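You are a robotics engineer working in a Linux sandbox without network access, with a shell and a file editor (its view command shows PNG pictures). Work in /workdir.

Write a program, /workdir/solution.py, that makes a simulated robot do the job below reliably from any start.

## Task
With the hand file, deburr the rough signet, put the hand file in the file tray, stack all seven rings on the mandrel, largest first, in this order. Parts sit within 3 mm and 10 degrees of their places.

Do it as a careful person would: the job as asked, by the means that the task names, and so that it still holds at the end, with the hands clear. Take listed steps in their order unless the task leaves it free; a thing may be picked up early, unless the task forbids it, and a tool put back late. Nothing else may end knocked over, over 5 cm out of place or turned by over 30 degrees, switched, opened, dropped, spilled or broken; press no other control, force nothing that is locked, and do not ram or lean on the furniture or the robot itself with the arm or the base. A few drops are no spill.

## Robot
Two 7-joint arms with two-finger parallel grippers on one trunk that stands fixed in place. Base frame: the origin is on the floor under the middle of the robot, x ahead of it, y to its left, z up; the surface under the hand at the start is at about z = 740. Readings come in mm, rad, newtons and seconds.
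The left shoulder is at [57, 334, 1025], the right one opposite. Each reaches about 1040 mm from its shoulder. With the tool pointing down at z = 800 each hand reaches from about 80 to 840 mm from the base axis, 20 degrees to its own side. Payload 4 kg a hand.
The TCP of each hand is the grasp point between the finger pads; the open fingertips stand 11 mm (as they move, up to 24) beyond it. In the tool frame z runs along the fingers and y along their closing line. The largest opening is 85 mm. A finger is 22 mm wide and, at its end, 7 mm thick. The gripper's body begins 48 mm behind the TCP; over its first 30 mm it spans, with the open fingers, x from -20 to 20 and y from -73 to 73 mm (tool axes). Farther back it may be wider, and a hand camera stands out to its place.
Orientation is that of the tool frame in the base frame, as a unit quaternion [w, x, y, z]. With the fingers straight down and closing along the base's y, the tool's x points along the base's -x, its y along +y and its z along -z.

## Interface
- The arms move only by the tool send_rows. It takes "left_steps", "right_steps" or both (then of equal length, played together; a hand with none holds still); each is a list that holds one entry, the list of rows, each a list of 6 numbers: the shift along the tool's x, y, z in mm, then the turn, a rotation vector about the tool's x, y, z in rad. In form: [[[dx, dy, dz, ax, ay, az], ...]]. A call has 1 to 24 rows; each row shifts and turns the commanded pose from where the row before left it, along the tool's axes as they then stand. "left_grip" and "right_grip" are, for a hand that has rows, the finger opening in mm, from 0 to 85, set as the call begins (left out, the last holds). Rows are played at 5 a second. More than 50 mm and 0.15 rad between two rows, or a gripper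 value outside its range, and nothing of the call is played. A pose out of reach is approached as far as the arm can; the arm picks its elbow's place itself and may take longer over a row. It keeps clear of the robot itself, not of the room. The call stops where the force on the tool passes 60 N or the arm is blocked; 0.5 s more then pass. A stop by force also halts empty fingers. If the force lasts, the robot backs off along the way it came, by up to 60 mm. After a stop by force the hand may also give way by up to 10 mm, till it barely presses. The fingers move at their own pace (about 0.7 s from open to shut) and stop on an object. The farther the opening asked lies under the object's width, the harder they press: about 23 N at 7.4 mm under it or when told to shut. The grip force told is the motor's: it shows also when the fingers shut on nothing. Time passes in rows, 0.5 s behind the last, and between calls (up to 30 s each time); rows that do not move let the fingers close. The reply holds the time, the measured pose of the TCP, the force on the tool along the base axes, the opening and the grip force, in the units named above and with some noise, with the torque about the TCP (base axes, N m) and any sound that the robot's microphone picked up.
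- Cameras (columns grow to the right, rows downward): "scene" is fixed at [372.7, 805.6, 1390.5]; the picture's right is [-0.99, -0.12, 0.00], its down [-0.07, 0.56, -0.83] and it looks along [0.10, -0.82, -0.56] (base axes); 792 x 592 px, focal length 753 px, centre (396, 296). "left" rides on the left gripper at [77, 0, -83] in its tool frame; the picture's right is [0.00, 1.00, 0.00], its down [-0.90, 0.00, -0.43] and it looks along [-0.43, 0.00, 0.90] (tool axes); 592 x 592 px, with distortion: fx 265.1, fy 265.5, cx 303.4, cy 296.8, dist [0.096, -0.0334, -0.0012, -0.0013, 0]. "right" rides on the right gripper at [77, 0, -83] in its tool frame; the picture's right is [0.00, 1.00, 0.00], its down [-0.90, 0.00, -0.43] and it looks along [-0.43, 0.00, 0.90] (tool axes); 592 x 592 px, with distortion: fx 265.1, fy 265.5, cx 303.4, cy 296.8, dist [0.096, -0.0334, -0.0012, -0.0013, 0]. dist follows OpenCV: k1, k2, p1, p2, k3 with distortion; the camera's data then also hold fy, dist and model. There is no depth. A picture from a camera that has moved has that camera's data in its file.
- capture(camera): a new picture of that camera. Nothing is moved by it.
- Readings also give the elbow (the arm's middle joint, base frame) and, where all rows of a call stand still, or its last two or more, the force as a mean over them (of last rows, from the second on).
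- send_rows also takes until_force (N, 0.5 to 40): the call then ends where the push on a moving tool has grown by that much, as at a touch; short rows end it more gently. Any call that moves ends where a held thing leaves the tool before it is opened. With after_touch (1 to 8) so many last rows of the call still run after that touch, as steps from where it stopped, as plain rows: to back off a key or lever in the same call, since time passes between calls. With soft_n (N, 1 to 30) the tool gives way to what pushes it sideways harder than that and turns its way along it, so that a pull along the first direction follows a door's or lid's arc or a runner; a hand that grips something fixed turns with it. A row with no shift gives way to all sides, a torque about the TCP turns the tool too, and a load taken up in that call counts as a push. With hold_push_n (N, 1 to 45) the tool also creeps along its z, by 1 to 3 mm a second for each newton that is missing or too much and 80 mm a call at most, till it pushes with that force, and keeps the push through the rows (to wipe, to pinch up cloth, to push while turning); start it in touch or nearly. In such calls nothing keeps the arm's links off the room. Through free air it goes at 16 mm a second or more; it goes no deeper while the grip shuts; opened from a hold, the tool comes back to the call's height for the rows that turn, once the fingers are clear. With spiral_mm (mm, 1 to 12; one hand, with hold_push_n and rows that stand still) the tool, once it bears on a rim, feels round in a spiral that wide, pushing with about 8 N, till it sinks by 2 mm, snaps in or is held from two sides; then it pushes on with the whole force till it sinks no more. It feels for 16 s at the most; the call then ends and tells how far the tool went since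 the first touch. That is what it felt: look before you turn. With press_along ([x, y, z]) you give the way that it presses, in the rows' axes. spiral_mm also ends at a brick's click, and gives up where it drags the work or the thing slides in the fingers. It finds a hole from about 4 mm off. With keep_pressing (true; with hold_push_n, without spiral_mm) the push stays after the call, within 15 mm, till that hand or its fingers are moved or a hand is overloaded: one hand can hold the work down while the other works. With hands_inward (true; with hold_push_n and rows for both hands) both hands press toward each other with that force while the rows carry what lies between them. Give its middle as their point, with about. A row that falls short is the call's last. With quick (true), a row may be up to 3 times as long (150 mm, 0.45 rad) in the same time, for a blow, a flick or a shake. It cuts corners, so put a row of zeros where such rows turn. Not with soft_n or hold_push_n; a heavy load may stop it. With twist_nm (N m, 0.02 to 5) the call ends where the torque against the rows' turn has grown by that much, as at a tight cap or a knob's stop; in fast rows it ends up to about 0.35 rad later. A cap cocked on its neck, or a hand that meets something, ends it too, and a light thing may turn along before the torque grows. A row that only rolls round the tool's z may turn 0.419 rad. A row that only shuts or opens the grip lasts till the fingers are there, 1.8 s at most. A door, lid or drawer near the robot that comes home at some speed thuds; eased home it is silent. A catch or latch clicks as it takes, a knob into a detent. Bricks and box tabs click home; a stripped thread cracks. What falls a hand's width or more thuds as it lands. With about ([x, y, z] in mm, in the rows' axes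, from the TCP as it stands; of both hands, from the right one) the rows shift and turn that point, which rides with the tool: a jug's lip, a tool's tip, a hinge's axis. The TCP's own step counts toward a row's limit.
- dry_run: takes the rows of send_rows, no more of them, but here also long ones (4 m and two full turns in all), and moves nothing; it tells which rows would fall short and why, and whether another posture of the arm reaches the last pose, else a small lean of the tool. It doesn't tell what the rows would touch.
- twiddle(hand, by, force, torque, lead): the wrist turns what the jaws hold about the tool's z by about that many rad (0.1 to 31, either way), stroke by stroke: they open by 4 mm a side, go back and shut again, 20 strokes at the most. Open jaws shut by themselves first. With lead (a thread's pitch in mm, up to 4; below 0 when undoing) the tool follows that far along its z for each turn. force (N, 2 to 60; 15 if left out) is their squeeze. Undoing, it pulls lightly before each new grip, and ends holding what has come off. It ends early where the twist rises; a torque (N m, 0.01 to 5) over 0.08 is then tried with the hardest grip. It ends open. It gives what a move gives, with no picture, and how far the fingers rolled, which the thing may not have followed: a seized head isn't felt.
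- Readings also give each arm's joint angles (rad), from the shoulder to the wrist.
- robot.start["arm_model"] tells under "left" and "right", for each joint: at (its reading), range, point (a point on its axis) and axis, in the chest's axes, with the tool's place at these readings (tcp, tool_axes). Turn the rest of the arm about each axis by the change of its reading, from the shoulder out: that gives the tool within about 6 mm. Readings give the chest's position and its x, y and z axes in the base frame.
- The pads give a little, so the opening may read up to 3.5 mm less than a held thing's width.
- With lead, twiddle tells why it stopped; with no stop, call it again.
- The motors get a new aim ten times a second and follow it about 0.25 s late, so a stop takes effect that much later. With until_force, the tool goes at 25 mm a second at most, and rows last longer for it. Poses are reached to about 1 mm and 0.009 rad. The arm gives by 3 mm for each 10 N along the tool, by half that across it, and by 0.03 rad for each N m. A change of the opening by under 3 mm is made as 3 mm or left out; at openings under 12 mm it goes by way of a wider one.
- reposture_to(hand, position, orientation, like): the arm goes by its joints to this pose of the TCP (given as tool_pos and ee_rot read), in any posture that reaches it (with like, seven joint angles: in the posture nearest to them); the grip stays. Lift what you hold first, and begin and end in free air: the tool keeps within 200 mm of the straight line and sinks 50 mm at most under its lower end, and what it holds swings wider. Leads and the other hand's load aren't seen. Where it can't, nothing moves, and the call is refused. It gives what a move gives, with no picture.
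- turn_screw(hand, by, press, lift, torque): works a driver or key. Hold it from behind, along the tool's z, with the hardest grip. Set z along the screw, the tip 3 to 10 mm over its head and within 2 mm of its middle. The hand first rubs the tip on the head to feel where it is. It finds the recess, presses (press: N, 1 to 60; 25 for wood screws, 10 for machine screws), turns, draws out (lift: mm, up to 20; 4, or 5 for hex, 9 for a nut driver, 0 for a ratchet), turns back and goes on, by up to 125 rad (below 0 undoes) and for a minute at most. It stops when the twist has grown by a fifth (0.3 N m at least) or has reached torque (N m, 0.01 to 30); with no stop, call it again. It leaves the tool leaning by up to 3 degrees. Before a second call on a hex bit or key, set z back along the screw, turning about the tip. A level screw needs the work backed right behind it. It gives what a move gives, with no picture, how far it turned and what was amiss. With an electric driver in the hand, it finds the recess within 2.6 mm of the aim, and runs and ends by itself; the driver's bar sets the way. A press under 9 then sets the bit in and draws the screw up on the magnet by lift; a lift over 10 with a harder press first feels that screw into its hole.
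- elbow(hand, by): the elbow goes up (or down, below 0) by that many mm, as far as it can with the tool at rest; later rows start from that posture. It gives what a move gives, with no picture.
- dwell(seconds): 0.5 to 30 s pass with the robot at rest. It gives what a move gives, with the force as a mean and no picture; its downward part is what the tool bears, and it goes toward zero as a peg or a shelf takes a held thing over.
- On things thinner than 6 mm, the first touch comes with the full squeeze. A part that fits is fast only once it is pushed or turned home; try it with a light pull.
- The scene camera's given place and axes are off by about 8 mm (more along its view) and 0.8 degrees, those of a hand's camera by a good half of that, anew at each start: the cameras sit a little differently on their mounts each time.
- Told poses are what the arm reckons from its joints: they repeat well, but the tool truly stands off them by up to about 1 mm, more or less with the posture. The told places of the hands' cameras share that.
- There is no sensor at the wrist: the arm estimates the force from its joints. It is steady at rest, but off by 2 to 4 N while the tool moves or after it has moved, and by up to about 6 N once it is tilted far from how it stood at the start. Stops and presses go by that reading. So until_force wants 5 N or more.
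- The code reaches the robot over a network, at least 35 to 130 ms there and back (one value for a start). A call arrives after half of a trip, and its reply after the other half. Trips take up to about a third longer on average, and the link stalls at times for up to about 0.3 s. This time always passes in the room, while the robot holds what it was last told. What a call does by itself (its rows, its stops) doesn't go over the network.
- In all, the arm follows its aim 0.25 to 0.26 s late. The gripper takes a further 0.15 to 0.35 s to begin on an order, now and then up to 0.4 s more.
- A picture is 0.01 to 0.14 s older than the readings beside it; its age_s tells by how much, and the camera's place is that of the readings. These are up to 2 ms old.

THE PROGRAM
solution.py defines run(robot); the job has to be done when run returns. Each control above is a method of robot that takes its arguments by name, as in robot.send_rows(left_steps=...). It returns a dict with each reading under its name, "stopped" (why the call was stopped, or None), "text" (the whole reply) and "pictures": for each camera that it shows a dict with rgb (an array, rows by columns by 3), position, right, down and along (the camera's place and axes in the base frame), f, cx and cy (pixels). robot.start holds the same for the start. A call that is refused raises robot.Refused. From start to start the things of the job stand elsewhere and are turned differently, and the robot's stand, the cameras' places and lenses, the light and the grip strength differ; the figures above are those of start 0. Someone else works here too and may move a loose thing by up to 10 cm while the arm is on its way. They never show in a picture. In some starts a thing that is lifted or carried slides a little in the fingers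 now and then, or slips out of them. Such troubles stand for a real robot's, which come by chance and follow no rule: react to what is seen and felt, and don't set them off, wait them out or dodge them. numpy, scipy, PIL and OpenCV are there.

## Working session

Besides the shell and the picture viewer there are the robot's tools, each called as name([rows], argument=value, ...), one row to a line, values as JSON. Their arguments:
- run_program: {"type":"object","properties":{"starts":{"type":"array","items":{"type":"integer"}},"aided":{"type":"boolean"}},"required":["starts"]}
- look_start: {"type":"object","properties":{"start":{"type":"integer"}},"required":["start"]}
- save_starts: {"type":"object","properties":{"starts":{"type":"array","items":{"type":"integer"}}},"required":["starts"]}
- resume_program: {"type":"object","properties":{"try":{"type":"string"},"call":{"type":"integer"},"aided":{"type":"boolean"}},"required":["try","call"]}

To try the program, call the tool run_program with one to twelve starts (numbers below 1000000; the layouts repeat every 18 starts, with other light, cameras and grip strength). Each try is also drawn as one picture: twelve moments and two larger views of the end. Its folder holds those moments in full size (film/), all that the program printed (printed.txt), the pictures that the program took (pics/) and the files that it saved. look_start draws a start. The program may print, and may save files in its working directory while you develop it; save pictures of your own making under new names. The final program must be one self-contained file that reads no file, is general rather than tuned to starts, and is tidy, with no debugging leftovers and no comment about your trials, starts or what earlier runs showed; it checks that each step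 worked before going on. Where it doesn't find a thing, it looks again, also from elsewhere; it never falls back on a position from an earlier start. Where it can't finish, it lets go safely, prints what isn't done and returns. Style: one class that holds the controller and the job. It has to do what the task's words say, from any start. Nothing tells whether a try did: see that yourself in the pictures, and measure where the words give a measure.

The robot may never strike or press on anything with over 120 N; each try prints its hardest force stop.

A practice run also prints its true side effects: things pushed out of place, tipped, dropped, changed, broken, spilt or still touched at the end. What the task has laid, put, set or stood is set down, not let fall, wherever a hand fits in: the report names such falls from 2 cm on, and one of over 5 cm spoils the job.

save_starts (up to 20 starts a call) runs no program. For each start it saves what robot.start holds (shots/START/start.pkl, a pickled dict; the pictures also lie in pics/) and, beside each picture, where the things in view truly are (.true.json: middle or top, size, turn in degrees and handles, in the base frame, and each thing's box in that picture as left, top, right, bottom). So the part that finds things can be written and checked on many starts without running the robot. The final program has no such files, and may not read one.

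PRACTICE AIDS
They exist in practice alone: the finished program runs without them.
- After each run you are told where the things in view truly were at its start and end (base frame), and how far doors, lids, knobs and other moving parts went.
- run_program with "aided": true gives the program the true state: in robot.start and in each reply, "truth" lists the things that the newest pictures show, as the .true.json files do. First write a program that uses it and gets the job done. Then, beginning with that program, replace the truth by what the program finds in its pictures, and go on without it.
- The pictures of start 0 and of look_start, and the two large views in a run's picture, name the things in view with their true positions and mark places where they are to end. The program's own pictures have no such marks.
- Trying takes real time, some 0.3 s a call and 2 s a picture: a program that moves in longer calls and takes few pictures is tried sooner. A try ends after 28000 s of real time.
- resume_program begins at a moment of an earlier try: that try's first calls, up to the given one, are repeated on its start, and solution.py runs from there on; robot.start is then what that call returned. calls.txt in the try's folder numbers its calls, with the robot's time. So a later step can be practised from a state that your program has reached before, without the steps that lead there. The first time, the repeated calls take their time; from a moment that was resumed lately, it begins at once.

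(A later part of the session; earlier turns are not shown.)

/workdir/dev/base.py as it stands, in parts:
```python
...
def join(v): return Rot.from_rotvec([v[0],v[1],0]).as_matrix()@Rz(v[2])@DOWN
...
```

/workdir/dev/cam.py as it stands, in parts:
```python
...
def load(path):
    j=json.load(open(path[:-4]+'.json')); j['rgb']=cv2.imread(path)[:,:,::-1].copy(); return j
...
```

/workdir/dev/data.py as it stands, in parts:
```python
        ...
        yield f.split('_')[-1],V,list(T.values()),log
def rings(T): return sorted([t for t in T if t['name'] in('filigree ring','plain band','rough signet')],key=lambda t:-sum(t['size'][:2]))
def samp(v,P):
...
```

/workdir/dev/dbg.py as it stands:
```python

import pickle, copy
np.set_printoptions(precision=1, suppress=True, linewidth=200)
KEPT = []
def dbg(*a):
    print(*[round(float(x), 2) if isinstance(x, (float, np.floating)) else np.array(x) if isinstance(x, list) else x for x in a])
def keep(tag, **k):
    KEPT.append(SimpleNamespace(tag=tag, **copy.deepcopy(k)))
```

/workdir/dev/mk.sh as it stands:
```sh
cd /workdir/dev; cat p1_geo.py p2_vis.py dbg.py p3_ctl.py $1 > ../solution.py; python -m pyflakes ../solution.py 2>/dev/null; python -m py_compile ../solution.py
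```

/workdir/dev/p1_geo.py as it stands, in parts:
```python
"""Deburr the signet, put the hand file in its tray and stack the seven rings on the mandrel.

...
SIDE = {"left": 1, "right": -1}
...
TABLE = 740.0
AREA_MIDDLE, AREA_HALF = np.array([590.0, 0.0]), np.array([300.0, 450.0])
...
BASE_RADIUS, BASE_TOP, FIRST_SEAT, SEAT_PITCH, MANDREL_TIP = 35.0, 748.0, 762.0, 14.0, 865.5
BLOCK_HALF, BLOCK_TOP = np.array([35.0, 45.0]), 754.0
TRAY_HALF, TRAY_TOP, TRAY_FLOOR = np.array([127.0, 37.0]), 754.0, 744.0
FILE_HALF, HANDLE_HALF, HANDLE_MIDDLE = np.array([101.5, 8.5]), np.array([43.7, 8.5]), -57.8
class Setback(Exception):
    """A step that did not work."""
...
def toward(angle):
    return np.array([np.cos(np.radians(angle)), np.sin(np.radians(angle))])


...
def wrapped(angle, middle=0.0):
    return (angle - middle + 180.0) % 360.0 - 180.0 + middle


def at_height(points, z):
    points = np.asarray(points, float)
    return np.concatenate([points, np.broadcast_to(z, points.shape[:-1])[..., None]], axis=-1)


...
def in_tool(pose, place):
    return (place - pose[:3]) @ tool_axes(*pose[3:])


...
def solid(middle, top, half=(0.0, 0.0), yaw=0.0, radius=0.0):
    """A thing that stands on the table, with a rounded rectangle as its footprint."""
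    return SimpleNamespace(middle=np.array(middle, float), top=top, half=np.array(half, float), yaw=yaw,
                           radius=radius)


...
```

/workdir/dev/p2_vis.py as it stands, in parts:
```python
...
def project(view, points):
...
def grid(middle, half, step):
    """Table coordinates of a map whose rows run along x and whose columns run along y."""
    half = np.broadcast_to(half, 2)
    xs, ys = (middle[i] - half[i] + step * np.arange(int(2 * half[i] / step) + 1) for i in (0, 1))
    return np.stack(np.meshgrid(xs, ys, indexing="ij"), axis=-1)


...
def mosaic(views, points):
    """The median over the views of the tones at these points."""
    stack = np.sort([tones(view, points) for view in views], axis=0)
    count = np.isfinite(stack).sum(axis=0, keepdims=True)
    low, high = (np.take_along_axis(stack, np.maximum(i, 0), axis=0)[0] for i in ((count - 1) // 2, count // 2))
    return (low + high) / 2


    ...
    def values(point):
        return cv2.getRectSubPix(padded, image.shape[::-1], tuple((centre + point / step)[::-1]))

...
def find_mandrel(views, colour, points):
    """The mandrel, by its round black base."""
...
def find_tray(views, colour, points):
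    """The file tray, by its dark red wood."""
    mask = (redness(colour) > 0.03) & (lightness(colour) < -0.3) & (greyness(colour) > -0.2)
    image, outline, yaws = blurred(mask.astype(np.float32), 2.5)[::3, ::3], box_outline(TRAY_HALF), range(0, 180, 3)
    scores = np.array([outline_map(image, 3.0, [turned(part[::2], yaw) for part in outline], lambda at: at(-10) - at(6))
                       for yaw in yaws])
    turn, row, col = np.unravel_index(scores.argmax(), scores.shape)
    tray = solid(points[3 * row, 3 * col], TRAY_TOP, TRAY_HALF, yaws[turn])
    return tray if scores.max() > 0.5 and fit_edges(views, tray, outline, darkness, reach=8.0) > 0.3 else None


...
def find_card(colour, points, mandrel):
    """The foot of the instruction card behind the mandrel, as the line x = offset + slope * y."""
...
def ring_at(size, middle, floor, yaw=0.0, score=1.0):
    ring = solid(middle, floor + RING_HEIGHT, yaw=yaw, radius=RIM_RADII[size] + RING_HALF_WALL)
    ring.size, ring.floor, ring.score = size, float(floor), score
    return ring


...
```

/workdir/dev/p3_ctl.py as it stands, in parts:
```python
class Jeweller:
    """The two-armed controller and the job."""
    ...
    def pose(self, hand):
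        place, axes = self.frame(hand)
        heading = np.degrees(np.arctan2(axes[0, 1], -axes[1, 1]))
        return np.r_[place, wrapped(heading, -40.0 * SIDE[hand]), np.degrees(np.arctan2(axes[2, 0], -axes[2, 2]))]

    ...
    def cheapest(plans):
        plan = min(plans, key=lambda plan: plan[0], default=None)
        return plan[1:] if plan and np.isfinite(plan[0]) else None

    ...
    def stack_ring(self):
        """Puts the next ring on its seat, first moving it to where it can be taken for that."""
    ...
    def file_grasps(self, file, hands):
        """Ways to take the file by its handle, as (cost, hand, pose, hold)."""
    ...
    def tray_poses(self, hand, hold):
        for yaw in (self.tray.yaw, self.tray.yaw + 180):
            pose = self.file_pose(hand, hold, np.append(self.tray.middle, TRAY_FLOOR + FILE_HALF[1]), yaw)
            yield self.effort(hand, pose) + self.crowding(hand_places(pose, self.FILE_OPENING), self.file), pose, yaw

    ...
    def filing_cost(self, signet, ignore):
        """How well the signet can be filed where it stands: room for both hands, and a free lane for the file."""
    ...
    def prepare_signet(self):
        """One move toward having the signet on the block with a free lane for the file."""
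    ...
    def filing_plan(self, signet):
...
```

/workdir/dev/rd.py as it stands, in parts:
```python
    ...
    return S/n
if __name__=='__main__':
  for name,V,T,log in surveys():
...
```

```bash
cd /workdir; cat > dev/plan_test.py <<'E'
import json,glob,sys,time
src=''.join(open('/workdir/dev/'+f).read() for f in ('p1_geo.py','p2_vis.py','dbg.py','p3_ctl.py')); exec(src)
def world(n,rng=None):
    T={}
    for f in glob.glob(f'/workdir/shots/{n}/pics/*.true.json'):
        for t in json.load(open(f))['things']:
            if 'centre' in t: T[(t['name'],tuple(t['centre']))]=t
    T=list(T.values()); get=lambda s:[t for t in T if t['name']==s]
    j=Jeweller(SimpleNamespace(start={})); 
    M=np.array(get('tin')[0]['centre'][:2])+[15,-305] if get('tin') else np.array(get('casket lid')[0]['centre'][:2])+[60,385]
    j.mandrel=solid(M,BASE_TOP,radius=35); j.block=solid(M-[101,0],BLOCK_TOP,BLOCK_HALF)
    t=get('file tray')[0]; j.tray=solid(t['centre'][:2],TRAY_TOP,TRAY_HALF,t['yaw'])
    t=get('hand file')[0]; j.file=solid(t['centre'][:2],757,FILE_HALF,t['yaw']); j.file.floor=TABLE
    R=sorted([t for t in T if t['name'] in('filigree ring','plain band','rough signet')],key=lambda t:-sum(t['size'][:2]))
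    j.rings={k:ring_at(k,t['centre'][:2],TABLE,t['yaw']*(k==2)) for k,t in enumerate(R)}
    j.card=np.array([max(M[0]+110,max(r.middle[0] for r in j.rings.values())+35,j.file.middle[0]+abs(101*toward(j.file.yaw)[0])+15),0]); j.others=[solid(M+[-15,305],770,radius=34),solid(M+[-115,305],770,radius=34)]
    return j
def mock(j,log):
    def pick_ring(ring,hand,pose):
        p=in_tool(pose,np.append(ring.middle,ring.floor)); j.load[hand]=SimpleNamespace(thing=ring,point=p,outline=p[None],turn=ring.yaw-pose[3],lean=pose[4]); del j.rings[ring.size]
        log.append(f'{hand[0].upper()}{ring.size}({pose[3]:.0f}/{pose[4]:.0f})'); return ring
    def put_ring(hand,m,f,h):
        l=j.load[hand]; j.rings[l.thing.size]=ring_at(l.thing.size,m,f,wrapped(h+l.turn)*(l.thing.size==2)); j.load[hand]=None; log.append(f'>{h:.0f}'+('B' if f>750 else 'T'))
    def thread(hand,size,h): j.load[hand]=None; log.append(f'>M{h:.0f}')
    def pick_file(hand,pose,hold): j.load[hand]=hold; j.file=None; log.append(f'{hand[0].upper()}F({pose[3]:.0f}/{pose[4]:.0f},{hold.along:.0f},{hold.back})')
    j.pick_ring,j.put_ring,j.thread,j.pick_file=pick_ring,put_ring,thread,pick_file; j.park=lambda h:None
    def stow():
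        hand=next((h for h in SIDE if j.load[h] is not None),None)
        if hand is None:
            plan=j.cheapest([(c+min(e[0] for e in j.tray_poses(h,hold)),h,p,hold) for c,h,p,hold in j.file_grasps(j.file,SIDE)])
            if plan is None: raise Setback('no file grasp')
            hand=plan[0]; pick_file(*plan)
        plan=j.cheapest(list(j.tray_poses(hand,j.load[hand])))
        if plan is None: raise Setback('no tray pose')
        j.load[hand]=None; j.file=solid(j.tray.middle,761,FILE_HALF,plan[1]); j.file.floor=TRAY_FLOOR; log.append(f'>tray{plan[0][3]:.0f}')
    for _ in range(8):
        s=j.rings[2]
        if not np.isfinite(j.filing_cost(s,[s])): j.prepare_signet(); continue
        p=j.filing_plan(s)
        if p is None: stow(); continue
        log.append(f'lane{s.yaw:.0f},{s.middle[0]-j.block.middle[0]:.0f}'); pick_file(*p); stow(); break
    else: raise Setback('loop')
    for _ in range(14):
        if j.stacked<7: j.stack_ring()
    if j.stacked<7: raise Setback('loop2')
if __name__=='__main__':
    dbg=lambda *a:None
    for n in map(int,sys.argv[1:] or range(18)):
        j=world(n); log=[]; t=time.time()
        try: mock(j,log)
        except Setback as e: log.append('FAIL '+str(e))
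        print(n,j.mandrel.middle,f'{time.time()-t:.0f}s',*log)
E
python dev/plan_test.py
```

```text
0 [585.  60.] 0s FAIL there is no way to move a ring
1 [585. -40.] 1s L2(-51/0) >-180B lane90,0 RF(-63/12,-24,0) >tray90 FAIL there is no way to move a ring
2 [585. -90.] 1s R2(168/0) >108B lane108,9 RF(16/0,-24,180) >tray90 R0(80/33) >M75 L1(-70/33) >M-75 R2(-72/33) >M90 L3(-80/33) >M-75 FAIL there is no way to move a ring
3 [685. -40.] 2s R2(3/33) >99B lane99,0 RF(59/25,-24,0) >tray107 L0(-50/33) >M-60 L1(-50/33) >M-60 R2(-81/33) >M90 R3(90/33) >M60 R4(80/33) >M60 R5(70/33) >M60 R6(90/33) >M60
4 [585. -40.] 2s L2(-128/0) >-90B lane90,0 RF(-7/12,-24,0) >tray94 L0(-60/33) >M-75 L1(-80/33) >M-75 R2(-90/33) >M90 L3(-70/33) >M-75 R4(70/33) >M75 L5(-30/33) >M-75 L6(-70/33) >M-75
5 [585. -90.] 2s L2(-4/33) >0B lane90,0 RF(93/0,-24,180) >tray90 L0(-90/33) >M-75 R1(60/33) >M75 R2(-90/33) >M90 L3(-70/33) >M-75 L4(-70/33) >M-75 L5(-80/33) >M-75 L6(-70/33) >M-75
6 [585. -40.] 2s R2(92/33) >-90B lane90,0 RF(-64/12,-24,0) >tray56 R0(90/33) >M75 R1(100/33) >M75 R2(-90/33) >M90 L3(-20/33) >M-75 L4(-60/33) >M-75 L5(-70/33) >M-75 R6(70/33) >M75
7 [585.  10.] 2s R2(66/0) >90B lane90,0 RF(1/0,-24,180) >tray90 R0(90/33) >M75 R1(80/33) >M75 R2(-90/33) >M90 L3(-50/33) >M-75 R4(10/33) >M75 R5(100/33) >M75 L6(-60/33) >M-75
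8 [ 635. -140.] 1s R2(14/33) >90B lane90,0 RF(41/0,-24,180) >tray90 R0(10/33) >M60 R1(40/33) >M60 R2(-90/33) >M90 FAIL there is no way to move a ring
9 [685.  60.] 2s L2(-40/33) >-90B lane90,0 RF(-31/0,-24,180) >tray90 L0(-70/33) >M-60 L1(-50/33) >M-60 L2(90/0) >-90B L2(-90/33) >M-90 L3(-40/33) >M-60 L4(-40/33) >M-60 L5(-70/33) >M-60 L6(-60/33) >M-60Traceback (most recent call last):
  File "/workdir/dev/plan_test.py", line 49, in <module>
    j=world(n); log=[]; t=time.time()
  File "/workdir/dev/plan_test.py", line 10, in world
    M=np.array(get('tin')[0]['centre'][:2])+[15,-305] if get('tin') else np.array(get('casket lid')[0]['centre'][:2])+[60,385]
                                                                                  ~~~~~~~~~~~~~~~~~^^^
IndexError: list index out of range
```

```bash
cd /workdir; cat > /tmp/c.py <<'E'
import sys,pickle,glob,time,numpy as np
exec(open('/workdir/dev/p1_geo.py').read()+open('/workdir/dev/p2_vis.py').read())
D=pickle.load(open('/tmp/D.pkl','rb')); points=grid(AREA_MIDDLE,AREA_HALF,1.0)
for n in ('start1','start0','start12','start2'):
    V,T=D[n]; col=mosaic(V,at_height(points,748.)); M=find_mandrel(V,col,points); C=find_card(col,points,M); best=[]
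    Y,Zz=np.meshgrid(M.middle[1]+np.arange(-100,200,2.),np.arange(755,860,2.),indexing='ij')
    for off in range(-12,13,3):
        for sl in np.arange(.2,.9,.03):
            P=np.stack([C[0]+off+C[1]*Y+sl*(Zz-740),Y,Zz],-1); S=[]
            for v in V:
                uv=project(v,P).astype(np.float32); g=cv2.remap(v.rgb[...,1],uv[...,0],uv[...,1],1).astype(float); g[cv2.remap(v.free,uv[...,0],uv[...,1],0)==0]=np.nan; S.append(np.log(g+5)-np.nanmedian(np.log(g+5)))
            S=np.array(S); best.append((np.nanmean(np.abs(S-np.nanmedian(S,0))),off,round(sl,2)))
    print(n,C,sorted(best)[:3],[t for t in T if t['name']=='leaflet'])
E
python /tmp/c.py 2>&1 | grep start
```

```text
start1 [6.95510575e+02 6.25125065e-02] [(np.float64(0.054895837804392465), -3, np.float64(0.59)), (np.float64(0.05831893636757896), 0, np.float64(0.53)), (np.float64(0.05952557854773734), 0, np.float64(0.56))] [{'name': 'leaflet', 'centre': [796.0, 76.0, 873.0], 'size': [420.0, 193.0, 265.0], 'yaw': -94.0, 'tilt': 0, 'foot_top_z': [740.0, 1005.0]}]
start0 [7.46064403e+02 4.26154512e-02] [(np.float64(0.055499798906912666), -3, np.float64(0.59)), (np.float64(0.057195813069868776), -3, np.float64(0.62)), (np.float64(0.05932088503961865), -6, np.float64(0.65))] [{'name': 'leaflet', 'centre': [846.0, 80.0, 873.0], 'size': [420.0, 193.0, 265.0], 'yaw': -93.0, 'tilt': 0, 'foot_top_z': [740.0, 1005.0]}, {'name': 'leaflet', 'centre': [814.0, -590.0, 873.0], 'size': [420.0, 193.0, 265.0], 'yaw': -90.0, 'tilt': 0, 'foot_top_z': [740.0, 1005.0]}]
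start12 [7.63658159e+02 2.03671548e-02] [(np.float64(0.12195149852815727), -6, np.float64(0.65)), (np.float64(0.12202715846494011), -9, np.float64(0.71)), (np.float64(0.12220431553509593), -12, np.float64(0.8))] [{'name': 'leaflet', 'centre': [862.0, 6.0, 873.0], 'size': [420.0, 193.0, 265.0], 'yaw': -91.0, 'tilt': 0, 'foot_top_z': [740.0, 1005.0]}]
start2 [7.44017759e+02 9.82624580e-02] [(np.float64(0.06461508187840657), -3, np.float64(0.59)), (np.float64(0.0663851092362843), -3, np.float64(0.56)), (np.float64(0.06728579026079831), 0, np.float64(0.53))] [{'name': 'leaflet', 'centre': [838.0, -29.0, 873.0], 'size': [420.0, 193.0, 265.0], 'yaw': -96.0, 'tilt': 0, 'foot_top_z': [740.0, 1005.0]}]
```

```bash
cd /workdir; ls; ls dev; wc -l dev/*.py; cat dev/mk.sh; cat dev/p1_geo.py
```

```text
__pycache__
dev
pics
runs
shots
solution.py
start0
base.py
cal.py
cam.py
data.py
dbg.py
e1.py
e10.py
e11.py
e12.py
e13.py
e14.py
e15.py
e16.py
e17.py
e2.py
e3.py
e4.py
e5.py
e6.py
e7.py
e8.py
e9.py
mk.sh
mont.py
p1_geo.py
p2_vis.py
p3_ctl.py
plan_test.py
rd.py
x1.py
x2.py
   63 dev/base.py
   95 dev/cal.py
   18 dev/cam.py
   13 dev/data.py
    9 dev/dbg.py
   21 dev/e1.py
   64 dev/e10.py
   20 dev/e11.py
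   31 dev/e12.py
   30 dev/e13.py
   40 dev/e14.py
   19 dev/e15.py
   18 dev/e16.py
   19 dev/e17.py
   20 dev/e2.py
   38 dev/e3.py
   29 dev/e4.py
   24 dev/e5.py
   38 dev/e6.py
   14 dev/e7.py
   25 dev/e8.py
   37 dev/e9.py
   13 dev/mont.py
  165 dev/p1_geo.py
  334 dev/p2_vis.py
  627 dev/p3_ctl.py
   52 dev/plan_test.py
   25 dev/rd.py
   12 dev/x1.py
    6 dev/x2.py
 1919 total
cd /workdir/dev; cat p1_geo.py p2_vis.py dbg.py p3_ctl.py $1 > ../solution.py; python -m pyflakes ../solution.py 2>/dev/null; python -m py_compile ../solution.py
"""Deburr the signet, put the hand file in its tray and stack the seven rings on the mandrel.

Lengths are in mm, angles in degrees. A hand's pose is [x, y, z, heading, lean]: the fingers close
along a level line, the camera stands out toward the heading, and the fingers point that way by the
lean. Everything on the table is located in the hand cameras' pictures.
"""
import itertools
from types import SimpleNamespace

import cv2
import numpy as np
from scipy.ndimage import map_coordinates
from scipy.optimize import least_squares, linear_sum_assignment, minimize
from scipy.spatial.transform import Rotation

SIDE = {"left": 1, "right": -1}
OTHER = {"left": "right", "right": "left"}
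UP = np.array([0.0, 0.0, 1.0])
STILL = [0.0] * 6

# The robot, in tool axes where they are points.
CAMERA = np.array([77.0, 0.0, -83.0])
FINGER_CORNER = np.array([-11.0, 0.0, 24.0])
SHOULDER = np.array([57.0, 334.0, 1025.0])
WRIST = np.array([0.0, 0.0, -312.0])
FINGERS_IN_PICTURE = np.array([
    [0, 455], [100, 425], [130, 385], [185, 335], [240, 335], [240, 400], [225, 490], [375, 490],
    [365, 400], [365, 335], [425, 335], [480, 385], [500, 425], [592, 455], [592, 592], [0, 592]])

# The things of the job.
TABLE = 740.0
AREA_MIDDLE, AREA_HALF = np.array([590.0, 0.0]), np.array([300.0, 450.0])
RIM_RADII = (12.5, 11.77, 11.15, 10.33, 9.7, 8.84, 8.17)
SIGNET, SIGNET_FACE, SIGNET_FACE_HALF = 2, 11.1, 8.0
SIGNET_SEAT_YAW = -90.0
RING_HEIGHT, RING_HALF_WALL = 10.5, 0.85
BASE_RADIUS, BASE_TOP, FIRST_SEAT, SEAT_PITCH, MANDREL_TIP = 35.0, 748.0, 762.0, 14.0, 865.5
BLOCK_HALF, BLOCK_TOP = np.array([35.0, 45.0]), 754.0
TRAY_HALF, TRAY_TOP, TRAY_FLOOR = np.array([127.0, 37.0]), 754.0, 744.0
FILE_HALF, HANDLE_HALF, HANDLE_MIDDLE = np.array([101.5, 8.5]), np.array([43.7, 8.5]), -57.8


class Setback(Exception):
    """A step that did not work."""


# ---------------------------------------------------------------- geometry

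def toward(angle):
    return np.array([np.cos(np.radians(angle)), np.sin(np.radians(angle))])


def turned(points, angle):
    c, s = toward(angle)
    return np.asarray(points, float) @ np.array([[c, s], [-s, c]])


def wrapped(angle, middle=0.0):
    return (angle - middle + 180.0) % 360.0 - 180.0 + middle


def at_height(points, z):
    points = np.asarray(points, float)
    return np.concatenate([points, np.broadcast_to(z, points.shape[:-1])[..., None]], axis=-1)


def tool_axes(heading, lean):
    ahead, (c, s) = np.append(toward(heading), 0.0), toward(lean)
    x, z = ahead * c + UP * s, ahead * s - UP * c
    return np.column_stack([x, np.cross(z, x), z])


def pose_with(tool_point, place, heading, lean):
    """The pose that brings a point of the tool to a place."""
    return np.r_[place - tool_axes(heading, lean) @ tool_point, heading, lean]


def grasp_pose(middle, floor, heading, lean):
    """The pose that has a low thing on this floor between the lowest parts of the finger pads."""
    behind = 3.5 if lean > 10 else 11.0
    return pose_with(FINGER_CORNER, np.append(middle - behind * toward(heading), floor + 1.8), heading, lean)


def in_tool(pose, place):
    return (place - pose[:3]) @ tool_axes(*pose[3:])


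def shifted(pose, xy=(0.0, 0.0), z=0.0):
    return pose + np.r_[xy, z, 0.0, 0.0]


def solid(middle, top, half=(0.0, 0.0), yaw=0.0, radius=0.0):
    """A thing that stands on the table, with a rounded rectangle as its footprint."""
    return SimpleNamespace(middle=np.array(middle, float), top=top, half=np.array(half, float), yaw=yaw,
                           radius=radius)


def footprint_distance(thing, points):
    beyond = np.abs(turned(points - thing.middle, -thing.yaw)) - thing.half
    return np.linalg.norm(np.maximum(beyond, 0.0), axis=-1) - thing.radius


def hand_places(pose, opening):
    """Points on the surface of the fingers, the gripper, its camera and the wrist."""
    inner, points = opening / 2, []
    for z, thickness in ((24, 7), (18, 7), (12, 7.5), (6, 8), (0, 10), (-6, 14), (-14, 20)):
        points += [(x, s * (inner + y), z) for x in (-11, -5.5, 0, 5.5, 11) for y in (0, thickness)
                   for s in (-1, 1)]
    for z, half in ((-26, inner + 34), (-40, 68), (-55, 68), (-72, 50)):
        points += [(x, y, z) for x in (-20, 0, 20) for y in np.linspace(-half, half, 11)]
    points += [(x, y, z) for x in (-62, -45) for y in (-25, 0, 25) for z in (-75, -95, -115)]
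    points += [(x, y, z) for x, z in ((65, -89), (89, -77), (101, -102)) for y in (-15, 0, 15)]
    points += [(90, y, -150) for y in (-45, 0, 45)]
    points += [(*(46 * toward(a)), z) for a in range(0, 360, 30) for z in range(-95, -360, -25)]
    return pose[:3] + np.array(points, float) @ tool_axes(*pose[3:]).T


def seat_height(size):
    return FIRST_SEAT + SEAT_PITCH * size


def ring_opening(ring):
    return 2 * ring.radius + 9.0


def file_places(middle, yaw, pitch=0.0):
    """Points on the underside of the hand file."""
    axes, points = tool_axes(yaw, pitch), []
    for first, last, half_width, depth in ((-101.5, -14, 8.5, 8.5), (-14, -3, 6, 6), (-3, 101.5, 6, 1)):
        points += [(x, y, depth) for x in np.linspace(first, last, 12) for y in (-half_width, half_width)]
    return middle + np.array(points) @ axes.T


# ---------------------------------------------------------------- outlines, as points and their normals

def circle_outline(radius, count=48):
    normals = toward((np.arange(count) + 0.5) * 360.0 / count - 180.0).T
    return radius * normals, normals


def box_outline(half):
    points, normals = [], []
    for axis, sign in itertools.product((0, 1), (-1, 1)):
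        normal, along = sign * np.eye(2)[axis], np.eye(2)[1 - axis]
        for t in np.linspace(-1, 1, 3 + int(half[1 - axis] / 4)) * (half[1 - axis] - 4):
            points.append(normal * half[axis] + along * t)
            normals.append(normal)
    return np.array(points), np.array(normals)


def rim_outline(size):
    """The middle line of a ring's upper rim; the signet has its flat face toward +x."""
    points, normals = circle_outline(RIM_RADII[size])
    if size != SIGNET:
        return points, normals
    corner = np.degrees(np.arctan2(SIGNET_FACE_HALF, SIGNET_FACE))
    flank = corner + np.degrees(np.arccos(RIM_RADII[size] / np.hypot(SIGNET_FACE, SIGNET_FACE_HALF)))
    rays = normals.copy()
    for i, angle in enumerate(np.degrees(np.arctan2(rays[:, 1], rays[:, 0]))):
        if abs(angle) < flank:
            on_face = abs(angle) < corner
            normals[i] = toward(0.0 if on_face else np.copysign(flank, angle))
            points[i] = rays[i] * (SIGNET_FACE if on_face else RIM_RADII[size]) / (rays[i] @ normals[i])
    return points, normals
```

```bash
cd /workdir; cat dev/p2_vis.py
```

```text
# ---------------------------------------------------------------- pictures

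def make_view(picture):
    u, _, vt = np.linalg.svd(np.array([picture["right"], picture["down"], picture["along"]], float).T)
    rgb = np.ascontiguousarray(picture["rgb"])
    free = cv2.fillPoly(np.ones(rgb.shape[:2], np.uint8), [FINGERS_IN_PICTURE], 0)
    lens = np.array([[picture["f"], 0, picture["cx"]], [0, picture["fy"], picture["cy"]], [0, 0, 1]], float)
    place = np.array(picture["position"], float)
    return SimpleNamespace(rgb=rgb, free=free, lens=lens, dist=np.array(picture["dist"], float),
                           told_place=place, told_axes=u @ vt, place=place, axes=u @ vt, wood=np.zeros(3))


def remount(view, mount):
    """Corrects a view by its camera's mounting error: a shift, and a turn as the shift it makes 200 mm away."""
    view.place = view.told_place + view.told_axes @ mount[:3]
    view.axes = view.told_axes @ Rotation.from_rotvec(mount[3:] / 200.0).as_matrix()


def project(view, points):
    q = (points - view.place) @ view.axes
    depth = np.maximum(q[..., 2], 1e-3)
    x, y = q[..., 0] / depth, q[..., 1] / depth
    k1, k2, p1, p2 = view.dist[:4]
    r2 = x * x + y * y
    gain = np.where(r2 < 3, 1 + k1 * r2 + k2 * r2 * r2, 10.0)
    u = x * gain + 2 * p1 * x * y + p2 * (r2 + 2 * x * x)
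    v = y * gain + p1 * (r2 + 2 * y * y) + 2 * p2 * x * y
    return np.stack([view.lens[0, 0] * u + view.lens[0, 2], view.lens[1, 1] * v + view.lens[1, 2]], axis=-1)


def on_plane(view, pixels, z):
    flat = cv2.undistortPointsIter(pixels.reshape(-1, 1, 2), view.lens, view.dist, None, None, (3, 20, 1e-6))
    rays = at_height(flat.reshape(-1, 2), 1.0) @ view.axes.T
    return view.place + rays * ((z - view.place[2]) / rays[:, 2:])


def grid(middle, half, step):
    """Table coordinates of a map whose rows run along x and whose columns run along y."""
    half = np.broadcast_to(half, 2)
    xs, ys = (middle[i] - half[i] + step * np.arange(int(2 * half[i] / step) + 1) for i in (0, 1))
    return np.stack(np.meshgrid(xs, ys, indexing="ij"), axis=-1)


def tones(view, points):
    """Log colours at a 2-D array of points, against the table's wood; NaN where the view is of no use."""
    pixels = project(view, points).astype(np.float32)
    u, v = pixels[..., 0], pixels[..., 1]
    colour = np.log(cv2.remap(view.rgb, u, v, cv2.INTER_CUBIC) + np.float32(6)) - view.wood
    offset = points - view.place
    steep = np.hypot(offset[..., 0], offset[..., 1]) < -1.2 * offset[..., 2]
    colour[~steep | (cv2.remap(view.free, u, v, cv2.INTER_NEAREST) == 0)] = np.nan
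    return colour.astype(np.float32)


def mosaic(views, points):
    """The median over the views of the tones at these points."""
    stack = np.sort([tones(view, points) for view in views], axis=0)
    count = np.isfinite(stack).sum(axis=0, keepdims=True)
    low, high = (np.take_along_axis(stack, np.maximum(i, 0), axis=0)[0] for i in ((count - 1) // 2, count // 2))
    return (low + high) / 2


def lightness(colour):
    return colour.mean(axis=-1)


def redness(colour):
    return colour[..., 0] - colour[..., 1]


def greyness(colour):
    return colour[..., 2] - colour[..., 0]


def blurred(image, sigma):
    return cv2.GaussianBlur(image, (0, 0), sigma)


def blobs(mask, points, least_width):
    """The rectangles round a map's patches, each as a solid with its long side first."""
    kernel = cv2.getStructuringElement(cv2.MORPH_ELLIPSE, (least_width, least_width))
    count, labels = cv2.connectedComponents(cv2.morphologyEx(mask.astype(np.uint8), cv2.MORPH_OPEN, kernel))
    found = []
    for label in range(1, count):
        middle, size, yaw = cv2.minAreaRect(points[labels == label].astype(np.float32))
        found.append(solid(middle, TABLE, np.sort(size)[::-1] / 2, yaw + 90 * (size[1] > size[0])))
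    return found


# ---------------------------------------------------------------- calibration on the table's grain

def grain_map(view, points):
    colour = tones(view, at_height(points, TABLE))
    seen = np.isfinite(colour[..., 0])
    colour[~seen] = np.median(colour[seen], axis=0)
    grain = blurred(lightness(colour), 1.0) - blurred(lightness(colour), 6.0)
    wood = seen & (greyness(colour) < -0.17) & (np.abs(redness(colour) - 0.18) < 0.2) & (np.abs(grain) < 0.15)
    return grain, cv2.erode(wood.astype(np.uint8), np.ones((31, 31), np.uint8), borderValue=0)


def grain_matches(first, second, search, half=12):
    """Map positions of the same bits of grain in two grain maps."""
    reach = half + search
    common = np.pad((first[1] & second[1])[reach:-reach - 1, reach:-reach - 1], (reach, reach + 1))
    corners = cv2.goodFeaturesToTrack(first[0], 30, 0.05, 14, mask=common, blockSize=15)
    matches = []
    for col, row in [] if corners is None else corners[:, 0].astype(int):
        fit = cv2.matchTemplate(second[0][row - reach:row + reach + 1, col - reach:col + reach + 1],
                                first[0][row - half:row + half + 1, col - half:col + half + 1],
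                                cv2.TM_CCOEFF_NORMED)
        i, j = np.unravel_index(fit.argmax(), fit.shape)
        if fit[i, j] < 0.75 or min(i, j) == 0 or max(i, j) == 2 * search:
            continue
        q = fit[i - 1:i + 2, j - 1:j + 2]
        slope = np.array([q[2, 1] - q[0, 1], q[1, 2] - q[1, 0]]) / 2
        mixed = (q[2, 2] + q[0, 0] - q[0, 2] - q[2, 0]) / 4
        curve = np.array([[q[2, 1] + q[0, 1] - 2 * q[1, 1], mixed], [mixed, q[1, 2] + q[1, 0] - 2 * q[1, 1]]])
        if np.linalg.eigvalsh(curve)[1] < -0.01:
            peak = np.array([row + i, col + j]) - search - np.linalg.solve(curve, slope)
            matches.append([(row, col), peak])
    return np.array(matches, float)


def calibrate(views):
    """The mounting error that makes one camera's views agree on the table, and how many matches bear it out."""
    points, mount, pairs = grid(AREA_MIDDLE, AREA_HALF, 1.0), np.zeros(6), []

    def misfit(trial):
        for view in views:
            remount(view, trial)
        return np.concatenate([(on_plane(a, in_a, TABLE) - on_plane(b, in_b, TABLE))[:, :2].ravel()
                               for a, b, in_a, in_b in pairs])

    for search in (24, 8, 3):
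        maps, pairs = [grain_map(view, points) for view in views], []
        for i, j in itertools.combinations(range(len(views)), 2):
            matches = grain_matches(maps[i], maps[j], search)
            if len(matches):
                spots = at_height(matches + points[0, 0], TABLE)
                pairs.append((views[i], views[j], project(views[i], spots[:, 0]), project(views[j], spots[:, 1])))
        if not pairs:
            return mount, 0
        for scale in (3.0, 1.0, 0.4):
            mount = least_squares(misfit, mount, loss="cauchy", f_scale=scale).x
        agreeing = int((np.abs(misfit(mount)) < 1.0).sum()) // 2
    return mount, agreeing


# ---------------------------------------------------------------- finding the things

def outline_map(image, step, outline, contrast):
    """For each place of a map, the mean contrast of an outline laid there. `contrast` gets a function
    that gives the map's values at some distance outside the outline."""
    points, normals = outline
    margin = int(np.abs(points).max() / step) + 12
    padded = cv2.copyMakeBorder(image, *[margin] * 4, cv2.BORDER_REPLICATE)
    centre = margin + (np.array(image.shape) - 1) / 2

    def values(point):
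        return cv2.getRectSubPix(padded, image.shape[::-1], tuple((centre + point / step)[::-1]))

    return sum(contrast(lambda out: values(p + out * n)) for p, n in zip(points, normals)) / len(points)


def fit_edges(views, thing, outline, inside, reach=5.0):
    """Moves a solid onto its silhouettes in the views; `inside` maps tones to a value that is higher on the
    thing than round it. Returns the share of its edge that was met."""
    met = 0.0
    for span in (reach, 2.0):
        points, normals = (turned(part, thing.yaw) for part in outline)
        steps, rows, gaps, looked = np.arange(-span, span + 0.1, 0.25), [], [], 0
        for view in views:
            faces_camera = ((view.place[:2] - thing.middle - points) * normals).sum(axis=1) > 0
            lines = thing.middle + points[:, None] + steps[:, None] * normals[:, None]
            profile = inside(tones(view, at_height(lines, np.where(faces_camera, TABLE, thing.top)[:, None])))
            fall = profile[:, :-4] - profile[:, 4:]
            for point, normal, line in zip(points, normals, fall):
                if np.isfinite(line).all():
                    looked += 1
                    weight = np.maximum(line - 0.6 * line.max(), 0.0)
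                    if line.max() > 0.06 and 0 < line.argmax() < len(line) - 1:
                        rows.append([*normal, (point[0] * normal[1] - point[1] * normal[0]) / 50.0, 1.0])
                        gaps.append(weight @ steps[2:-2] / weight.sum())
        if len(rows) < 12:
            return 0.0
        rows, gaps = np.array(rows), np.array(gaps)
        fit = least_squares(lambda x: np.r_[rows @ x - gaps, 0.2 * x[2:]], np.zeros(4), loss="cauchy", f_scale=0.4)
        thing.middle = thing.middle + fit.x[:2]
        thing.yaw += np.degrees(fit.x[2] / 50.0)
        met = (np.abs(fit.fun[:-2]) < 0.8).sum() / looked
    return met


def darkness(colour):
    return -np.exp(lightness(colour))


def peaks(score, points, least, apart, most):
    """The cells of a map's highest separate peaks, the highest first."""
    found = []
    while score.max() > least and len(found) < most:
        found.append(np.unravel_index(score.argmax(), score.shape))
        score = np.where(np.linalg.norm(points - points[found[-1]], axis=-1) < apart, -np.inf, score)
    return found


def find_mandrel(views, colour, points):
    """The mandrel, by its round black base."""
    dark = (lightness(colour) < -0.6) & (greyness(colour) > 0.28)
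    wood = (greyness(colour) < 0.25) & ~dark
    outline = circle_outline(BASE_RADIUS)
    score = outline_map(dark.astype(np.float32) - wood, 1.0, outline, lambda at: (at(-5) - at(6)) / 2)
    bases = [solid(points[cell], BASE_TOP, radius=BASE_RADIUS) for cell in peaks(score, points, 0.5, 30, 3)]
    shares = [fit_edges(views, base, outline, darkness) for base in bases]
    return bases[np.argmax(shares)] if max(shares, default=0.0) > 0.4 else None


def find_block(views, mandrel):
    """The bench block near the mandrel, by the edges of its top."""
    points = grid(mandrel.middle, 190.0, 1.0)
    light = blurred(np.nan_to_num(lightness(mosaic(views, at_height(points, BLOCK_TOP)))), 0.7)
    score = outline_map(light, 1.0, box_outline(BLOCK_HALF),
                        lambda at: np.clip(at(-1.5) - at(1.5), -0.1, 0.1) - np.minimum(np.abs(at(-3) - at(-6)), 0.1))
    return solid(points.reshape(-1, 2)[score.argmax()], BLOCK_TOP, BLOCK_HALF) if score.max() > 0.02 else None


def find_tray(views, colour, points):
    """The file tray, by its dark red wood."""
    mask = (redness(colour) > 0.03) & (lightness(colour) < -0.3) & (greyness(colour) > -0.2)
    image, outline, yaws = blurred(mask.astype(np.float32), 2.5)[::3, ::3], box_outline(TRAY_HALF), range(0, 180, 3)
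    scores = np.array([outline_map(image, 3.0, [turned(part[::2], yaw) for part in outline], lambda at: at(-10) - at(6))
                       for yaw in yaws])
    turn, row, col = np.unravel_index(scores.argmax(), scores.shape)
    tray = solid(points[3 * row, 3 * col], TRAY_TOP, TRAY_HALF, yaws[turn])
    return tray if scores.max() > 0.5 and fit_edges(views, tray, outline, darkness, reach=8.0) > 0.3 else None


def find_file(views, colour, points, floor_at):
    """The hand file, by its orange handle; its yaw points along the blade."""
    for blob in blobs((redness(colour) > 0.22) & (greyness(colour) < -0.3), points, 7):
        if abs(blob.half[0] - HANDLE_HALF[0]) > 14 or abs(blob.half[1] - HANDLE_HALF[1]) > 7:
            continue
        floor = float(floor_at(blob.middle))
        handle = solid(blob.middle, floor + 2 * HANDLE_HALF[1], HANDLE_HALF, blob.yaw)
        fit_edges(views, handle, box_outline(HANDLE_HALF), redness, reach=7.0)
        strip = np.stack(np.meshgrid(np.arange(70.0, 150.0, 4.0), [-12.0, 0.0, 12.0], indexing="ij"), axis=-1)
        brightness = {}
        for yaw in (handle.yaw, handle.yaw + 180):
            blue = mosaic(views, at_height(handle.middle + turned(strip, yaw), floor + HANDLE_HALF[1]))[..., 2]
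            brightness[yaw] = np.nan_to_num(np.clip(blue[:, 1] - np.maximum(blue[:, 0], blue[:, 2]), -0.2, 0.2)).mean()
        yaw = max(brightness, key=brightness.get)
        if brightness[yaw] > 0.02:
            file = solid(handle.middle - HANDLE_MIDDLE * toward(yaw), handle.top, FILE_HALF, wrapped(yaw))
            file.floor = floor
            return file
    return None


def find_card(colour, points, mandrel):
    """The foot of the instruction card behind the mandrel, as the line x = offset + slope * y."""
    pale = (greyness(colour) > 0.25) & (lightness(colour) > -0.3) & (redness(colour) > -0.35)
    pale = cv2.morphologyEx(pale.astype(np.uint8), cv2.MORPH_OPEN, np.ones((17, 31), np.uint8)) > 0
    pale &= (points[..., 0] > mandrel.middle[0] + 50) & (np.abs(points[..., 1] - mandrel.middle[1]) < 250)
    columns = np.flatnonzero(pale.any(axis=0))
    if len(columns) < 100:
        return np.array([mandrel.middle[0] + 100.0, 0.0])
    x, y = points[pale.argmax(axis=0)[columns], columns].T
    return least_squares(lambda q: q[0] + q[1] * y - x, [np.percentile(x, 30), 0.0], loss="cauchy", f_scale=4.0).x


def find_others(colour, points, known, card):
    """Tins, cases and the like: no part of the job, but in its way."""
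    foreign = (greyness(colour) > 0.3) | (greyness(colour) < -0.2)
    for thing in known:
        foreign &= footprint_distance(thing, points) > 5
    score = outline_map(foreign.astype(np.float32), 1.0, circle_outline(20.0, 24), lambda at: at(0) - at(22))
    score[points[..., 0] > card[0] + card[1] * points[..., 1] - 25] = 0.0
    return [solid(points[cell], TABLE + 30, radius=34.0) for cell in peaks(score, points, 0.6, 40, 6)]


def ring_at(size, middle, floor, yaw=0.0, score=1.0):
    ring = solid(middle, floor + RING_HEIGHT, yaw=yaw, radius=RIM_RADII[size] + RING_HALF_WALL)
    ring.size, ring.floor, ring.score = size, float(floor), score
    return ring


def rim_image(views, points, step):
    """The mean over the views of the fine detail in blue, in which the silver rims are bright lines."""
    total, count = 0.0, 0.0
    for view in views:
        blue = tones(view, points)[..., 2]
        seen = np.isfinite(blue)
        blue[~seen] = 0.0
        level = blurred(blue, 5.0 / step) / np.maximum(blurred(seen.astype(np.float32), 5.0 / step), 1e-3)
        total, count = total + seen * np.clip(blue - level, -0.6, 0.6), count + seen
    return (total / np.maximum(count, 1.0)).astype(np.float32)


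def ridge(at):
    return np.tanh((at(0.0) - np.maximum(at(-1.6), at(1.6))) / 0.15)


def fit_rims(views, middle, floor, sizes, reach):
    """For each of these sizes, the ring that best explains the views near a place, with its score."""
    step = 0.25
    points = grid(middle, reach + 17.0, step)
    image = rim_image(views, at_height(points, floor + RING_HEIGHT), step)

    def score(outline, places, yaw):
        line, normals = (turned(part, yaw) for part in outline)
        cells = (places[..., None, :] + line - points[0, 0]) / step
        return ridge(lambda out: map_coordinates(image, np.moveaxis(cells + out * normals / step, -1, 0), order=1,
                                                 mode="nearest")).mean(axis=-1)

    rings, places = [], grid(middle, reach, 0.7).reshape(-1, 2)
    for size in sizes:
        outline, turns = rim_outline(size), size == SIGNET
        yaws = np.arange(0.0, 360.0, 12.0) if turns else [0.0]
        coarse = np.array([score(outline, places, yaw) for yaw in yaws])
        i, j = np.unravel_index(coarse.argmax(), coarse.shape)
        first = np.r_[places[j], yaws[i] / 10]
        fit = minimize(lambda x: -score(outline, x[:2], 10 * x[2] * turns), first, method="Nelder-Mead",
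                       options=dict(initial_simplex=np.vstack([first, first + 0.4 * np.eye(3)]), xatol=0.01))
        rings.append(ring_at(size, fit.x[:2], floor, wrapped(10 * fit.x[2]) * turns, -fit.fun))
    return rings


def ring_candidates(views, points, floors, step):
    """Places of a map where a thin bright circle shows, the clearest first."""
    image = rim_image(views, at_height(points, floors + RING_HEIGHT), step)
    score = np.max([outline_map(image, step, circle_outline(radius, 24), ridge) for radius in RIM_RADII], axis=0)
    return [(points[cell], floors[cell]) for cell in peaks(score, points, 0.15, 14, 12)]
```

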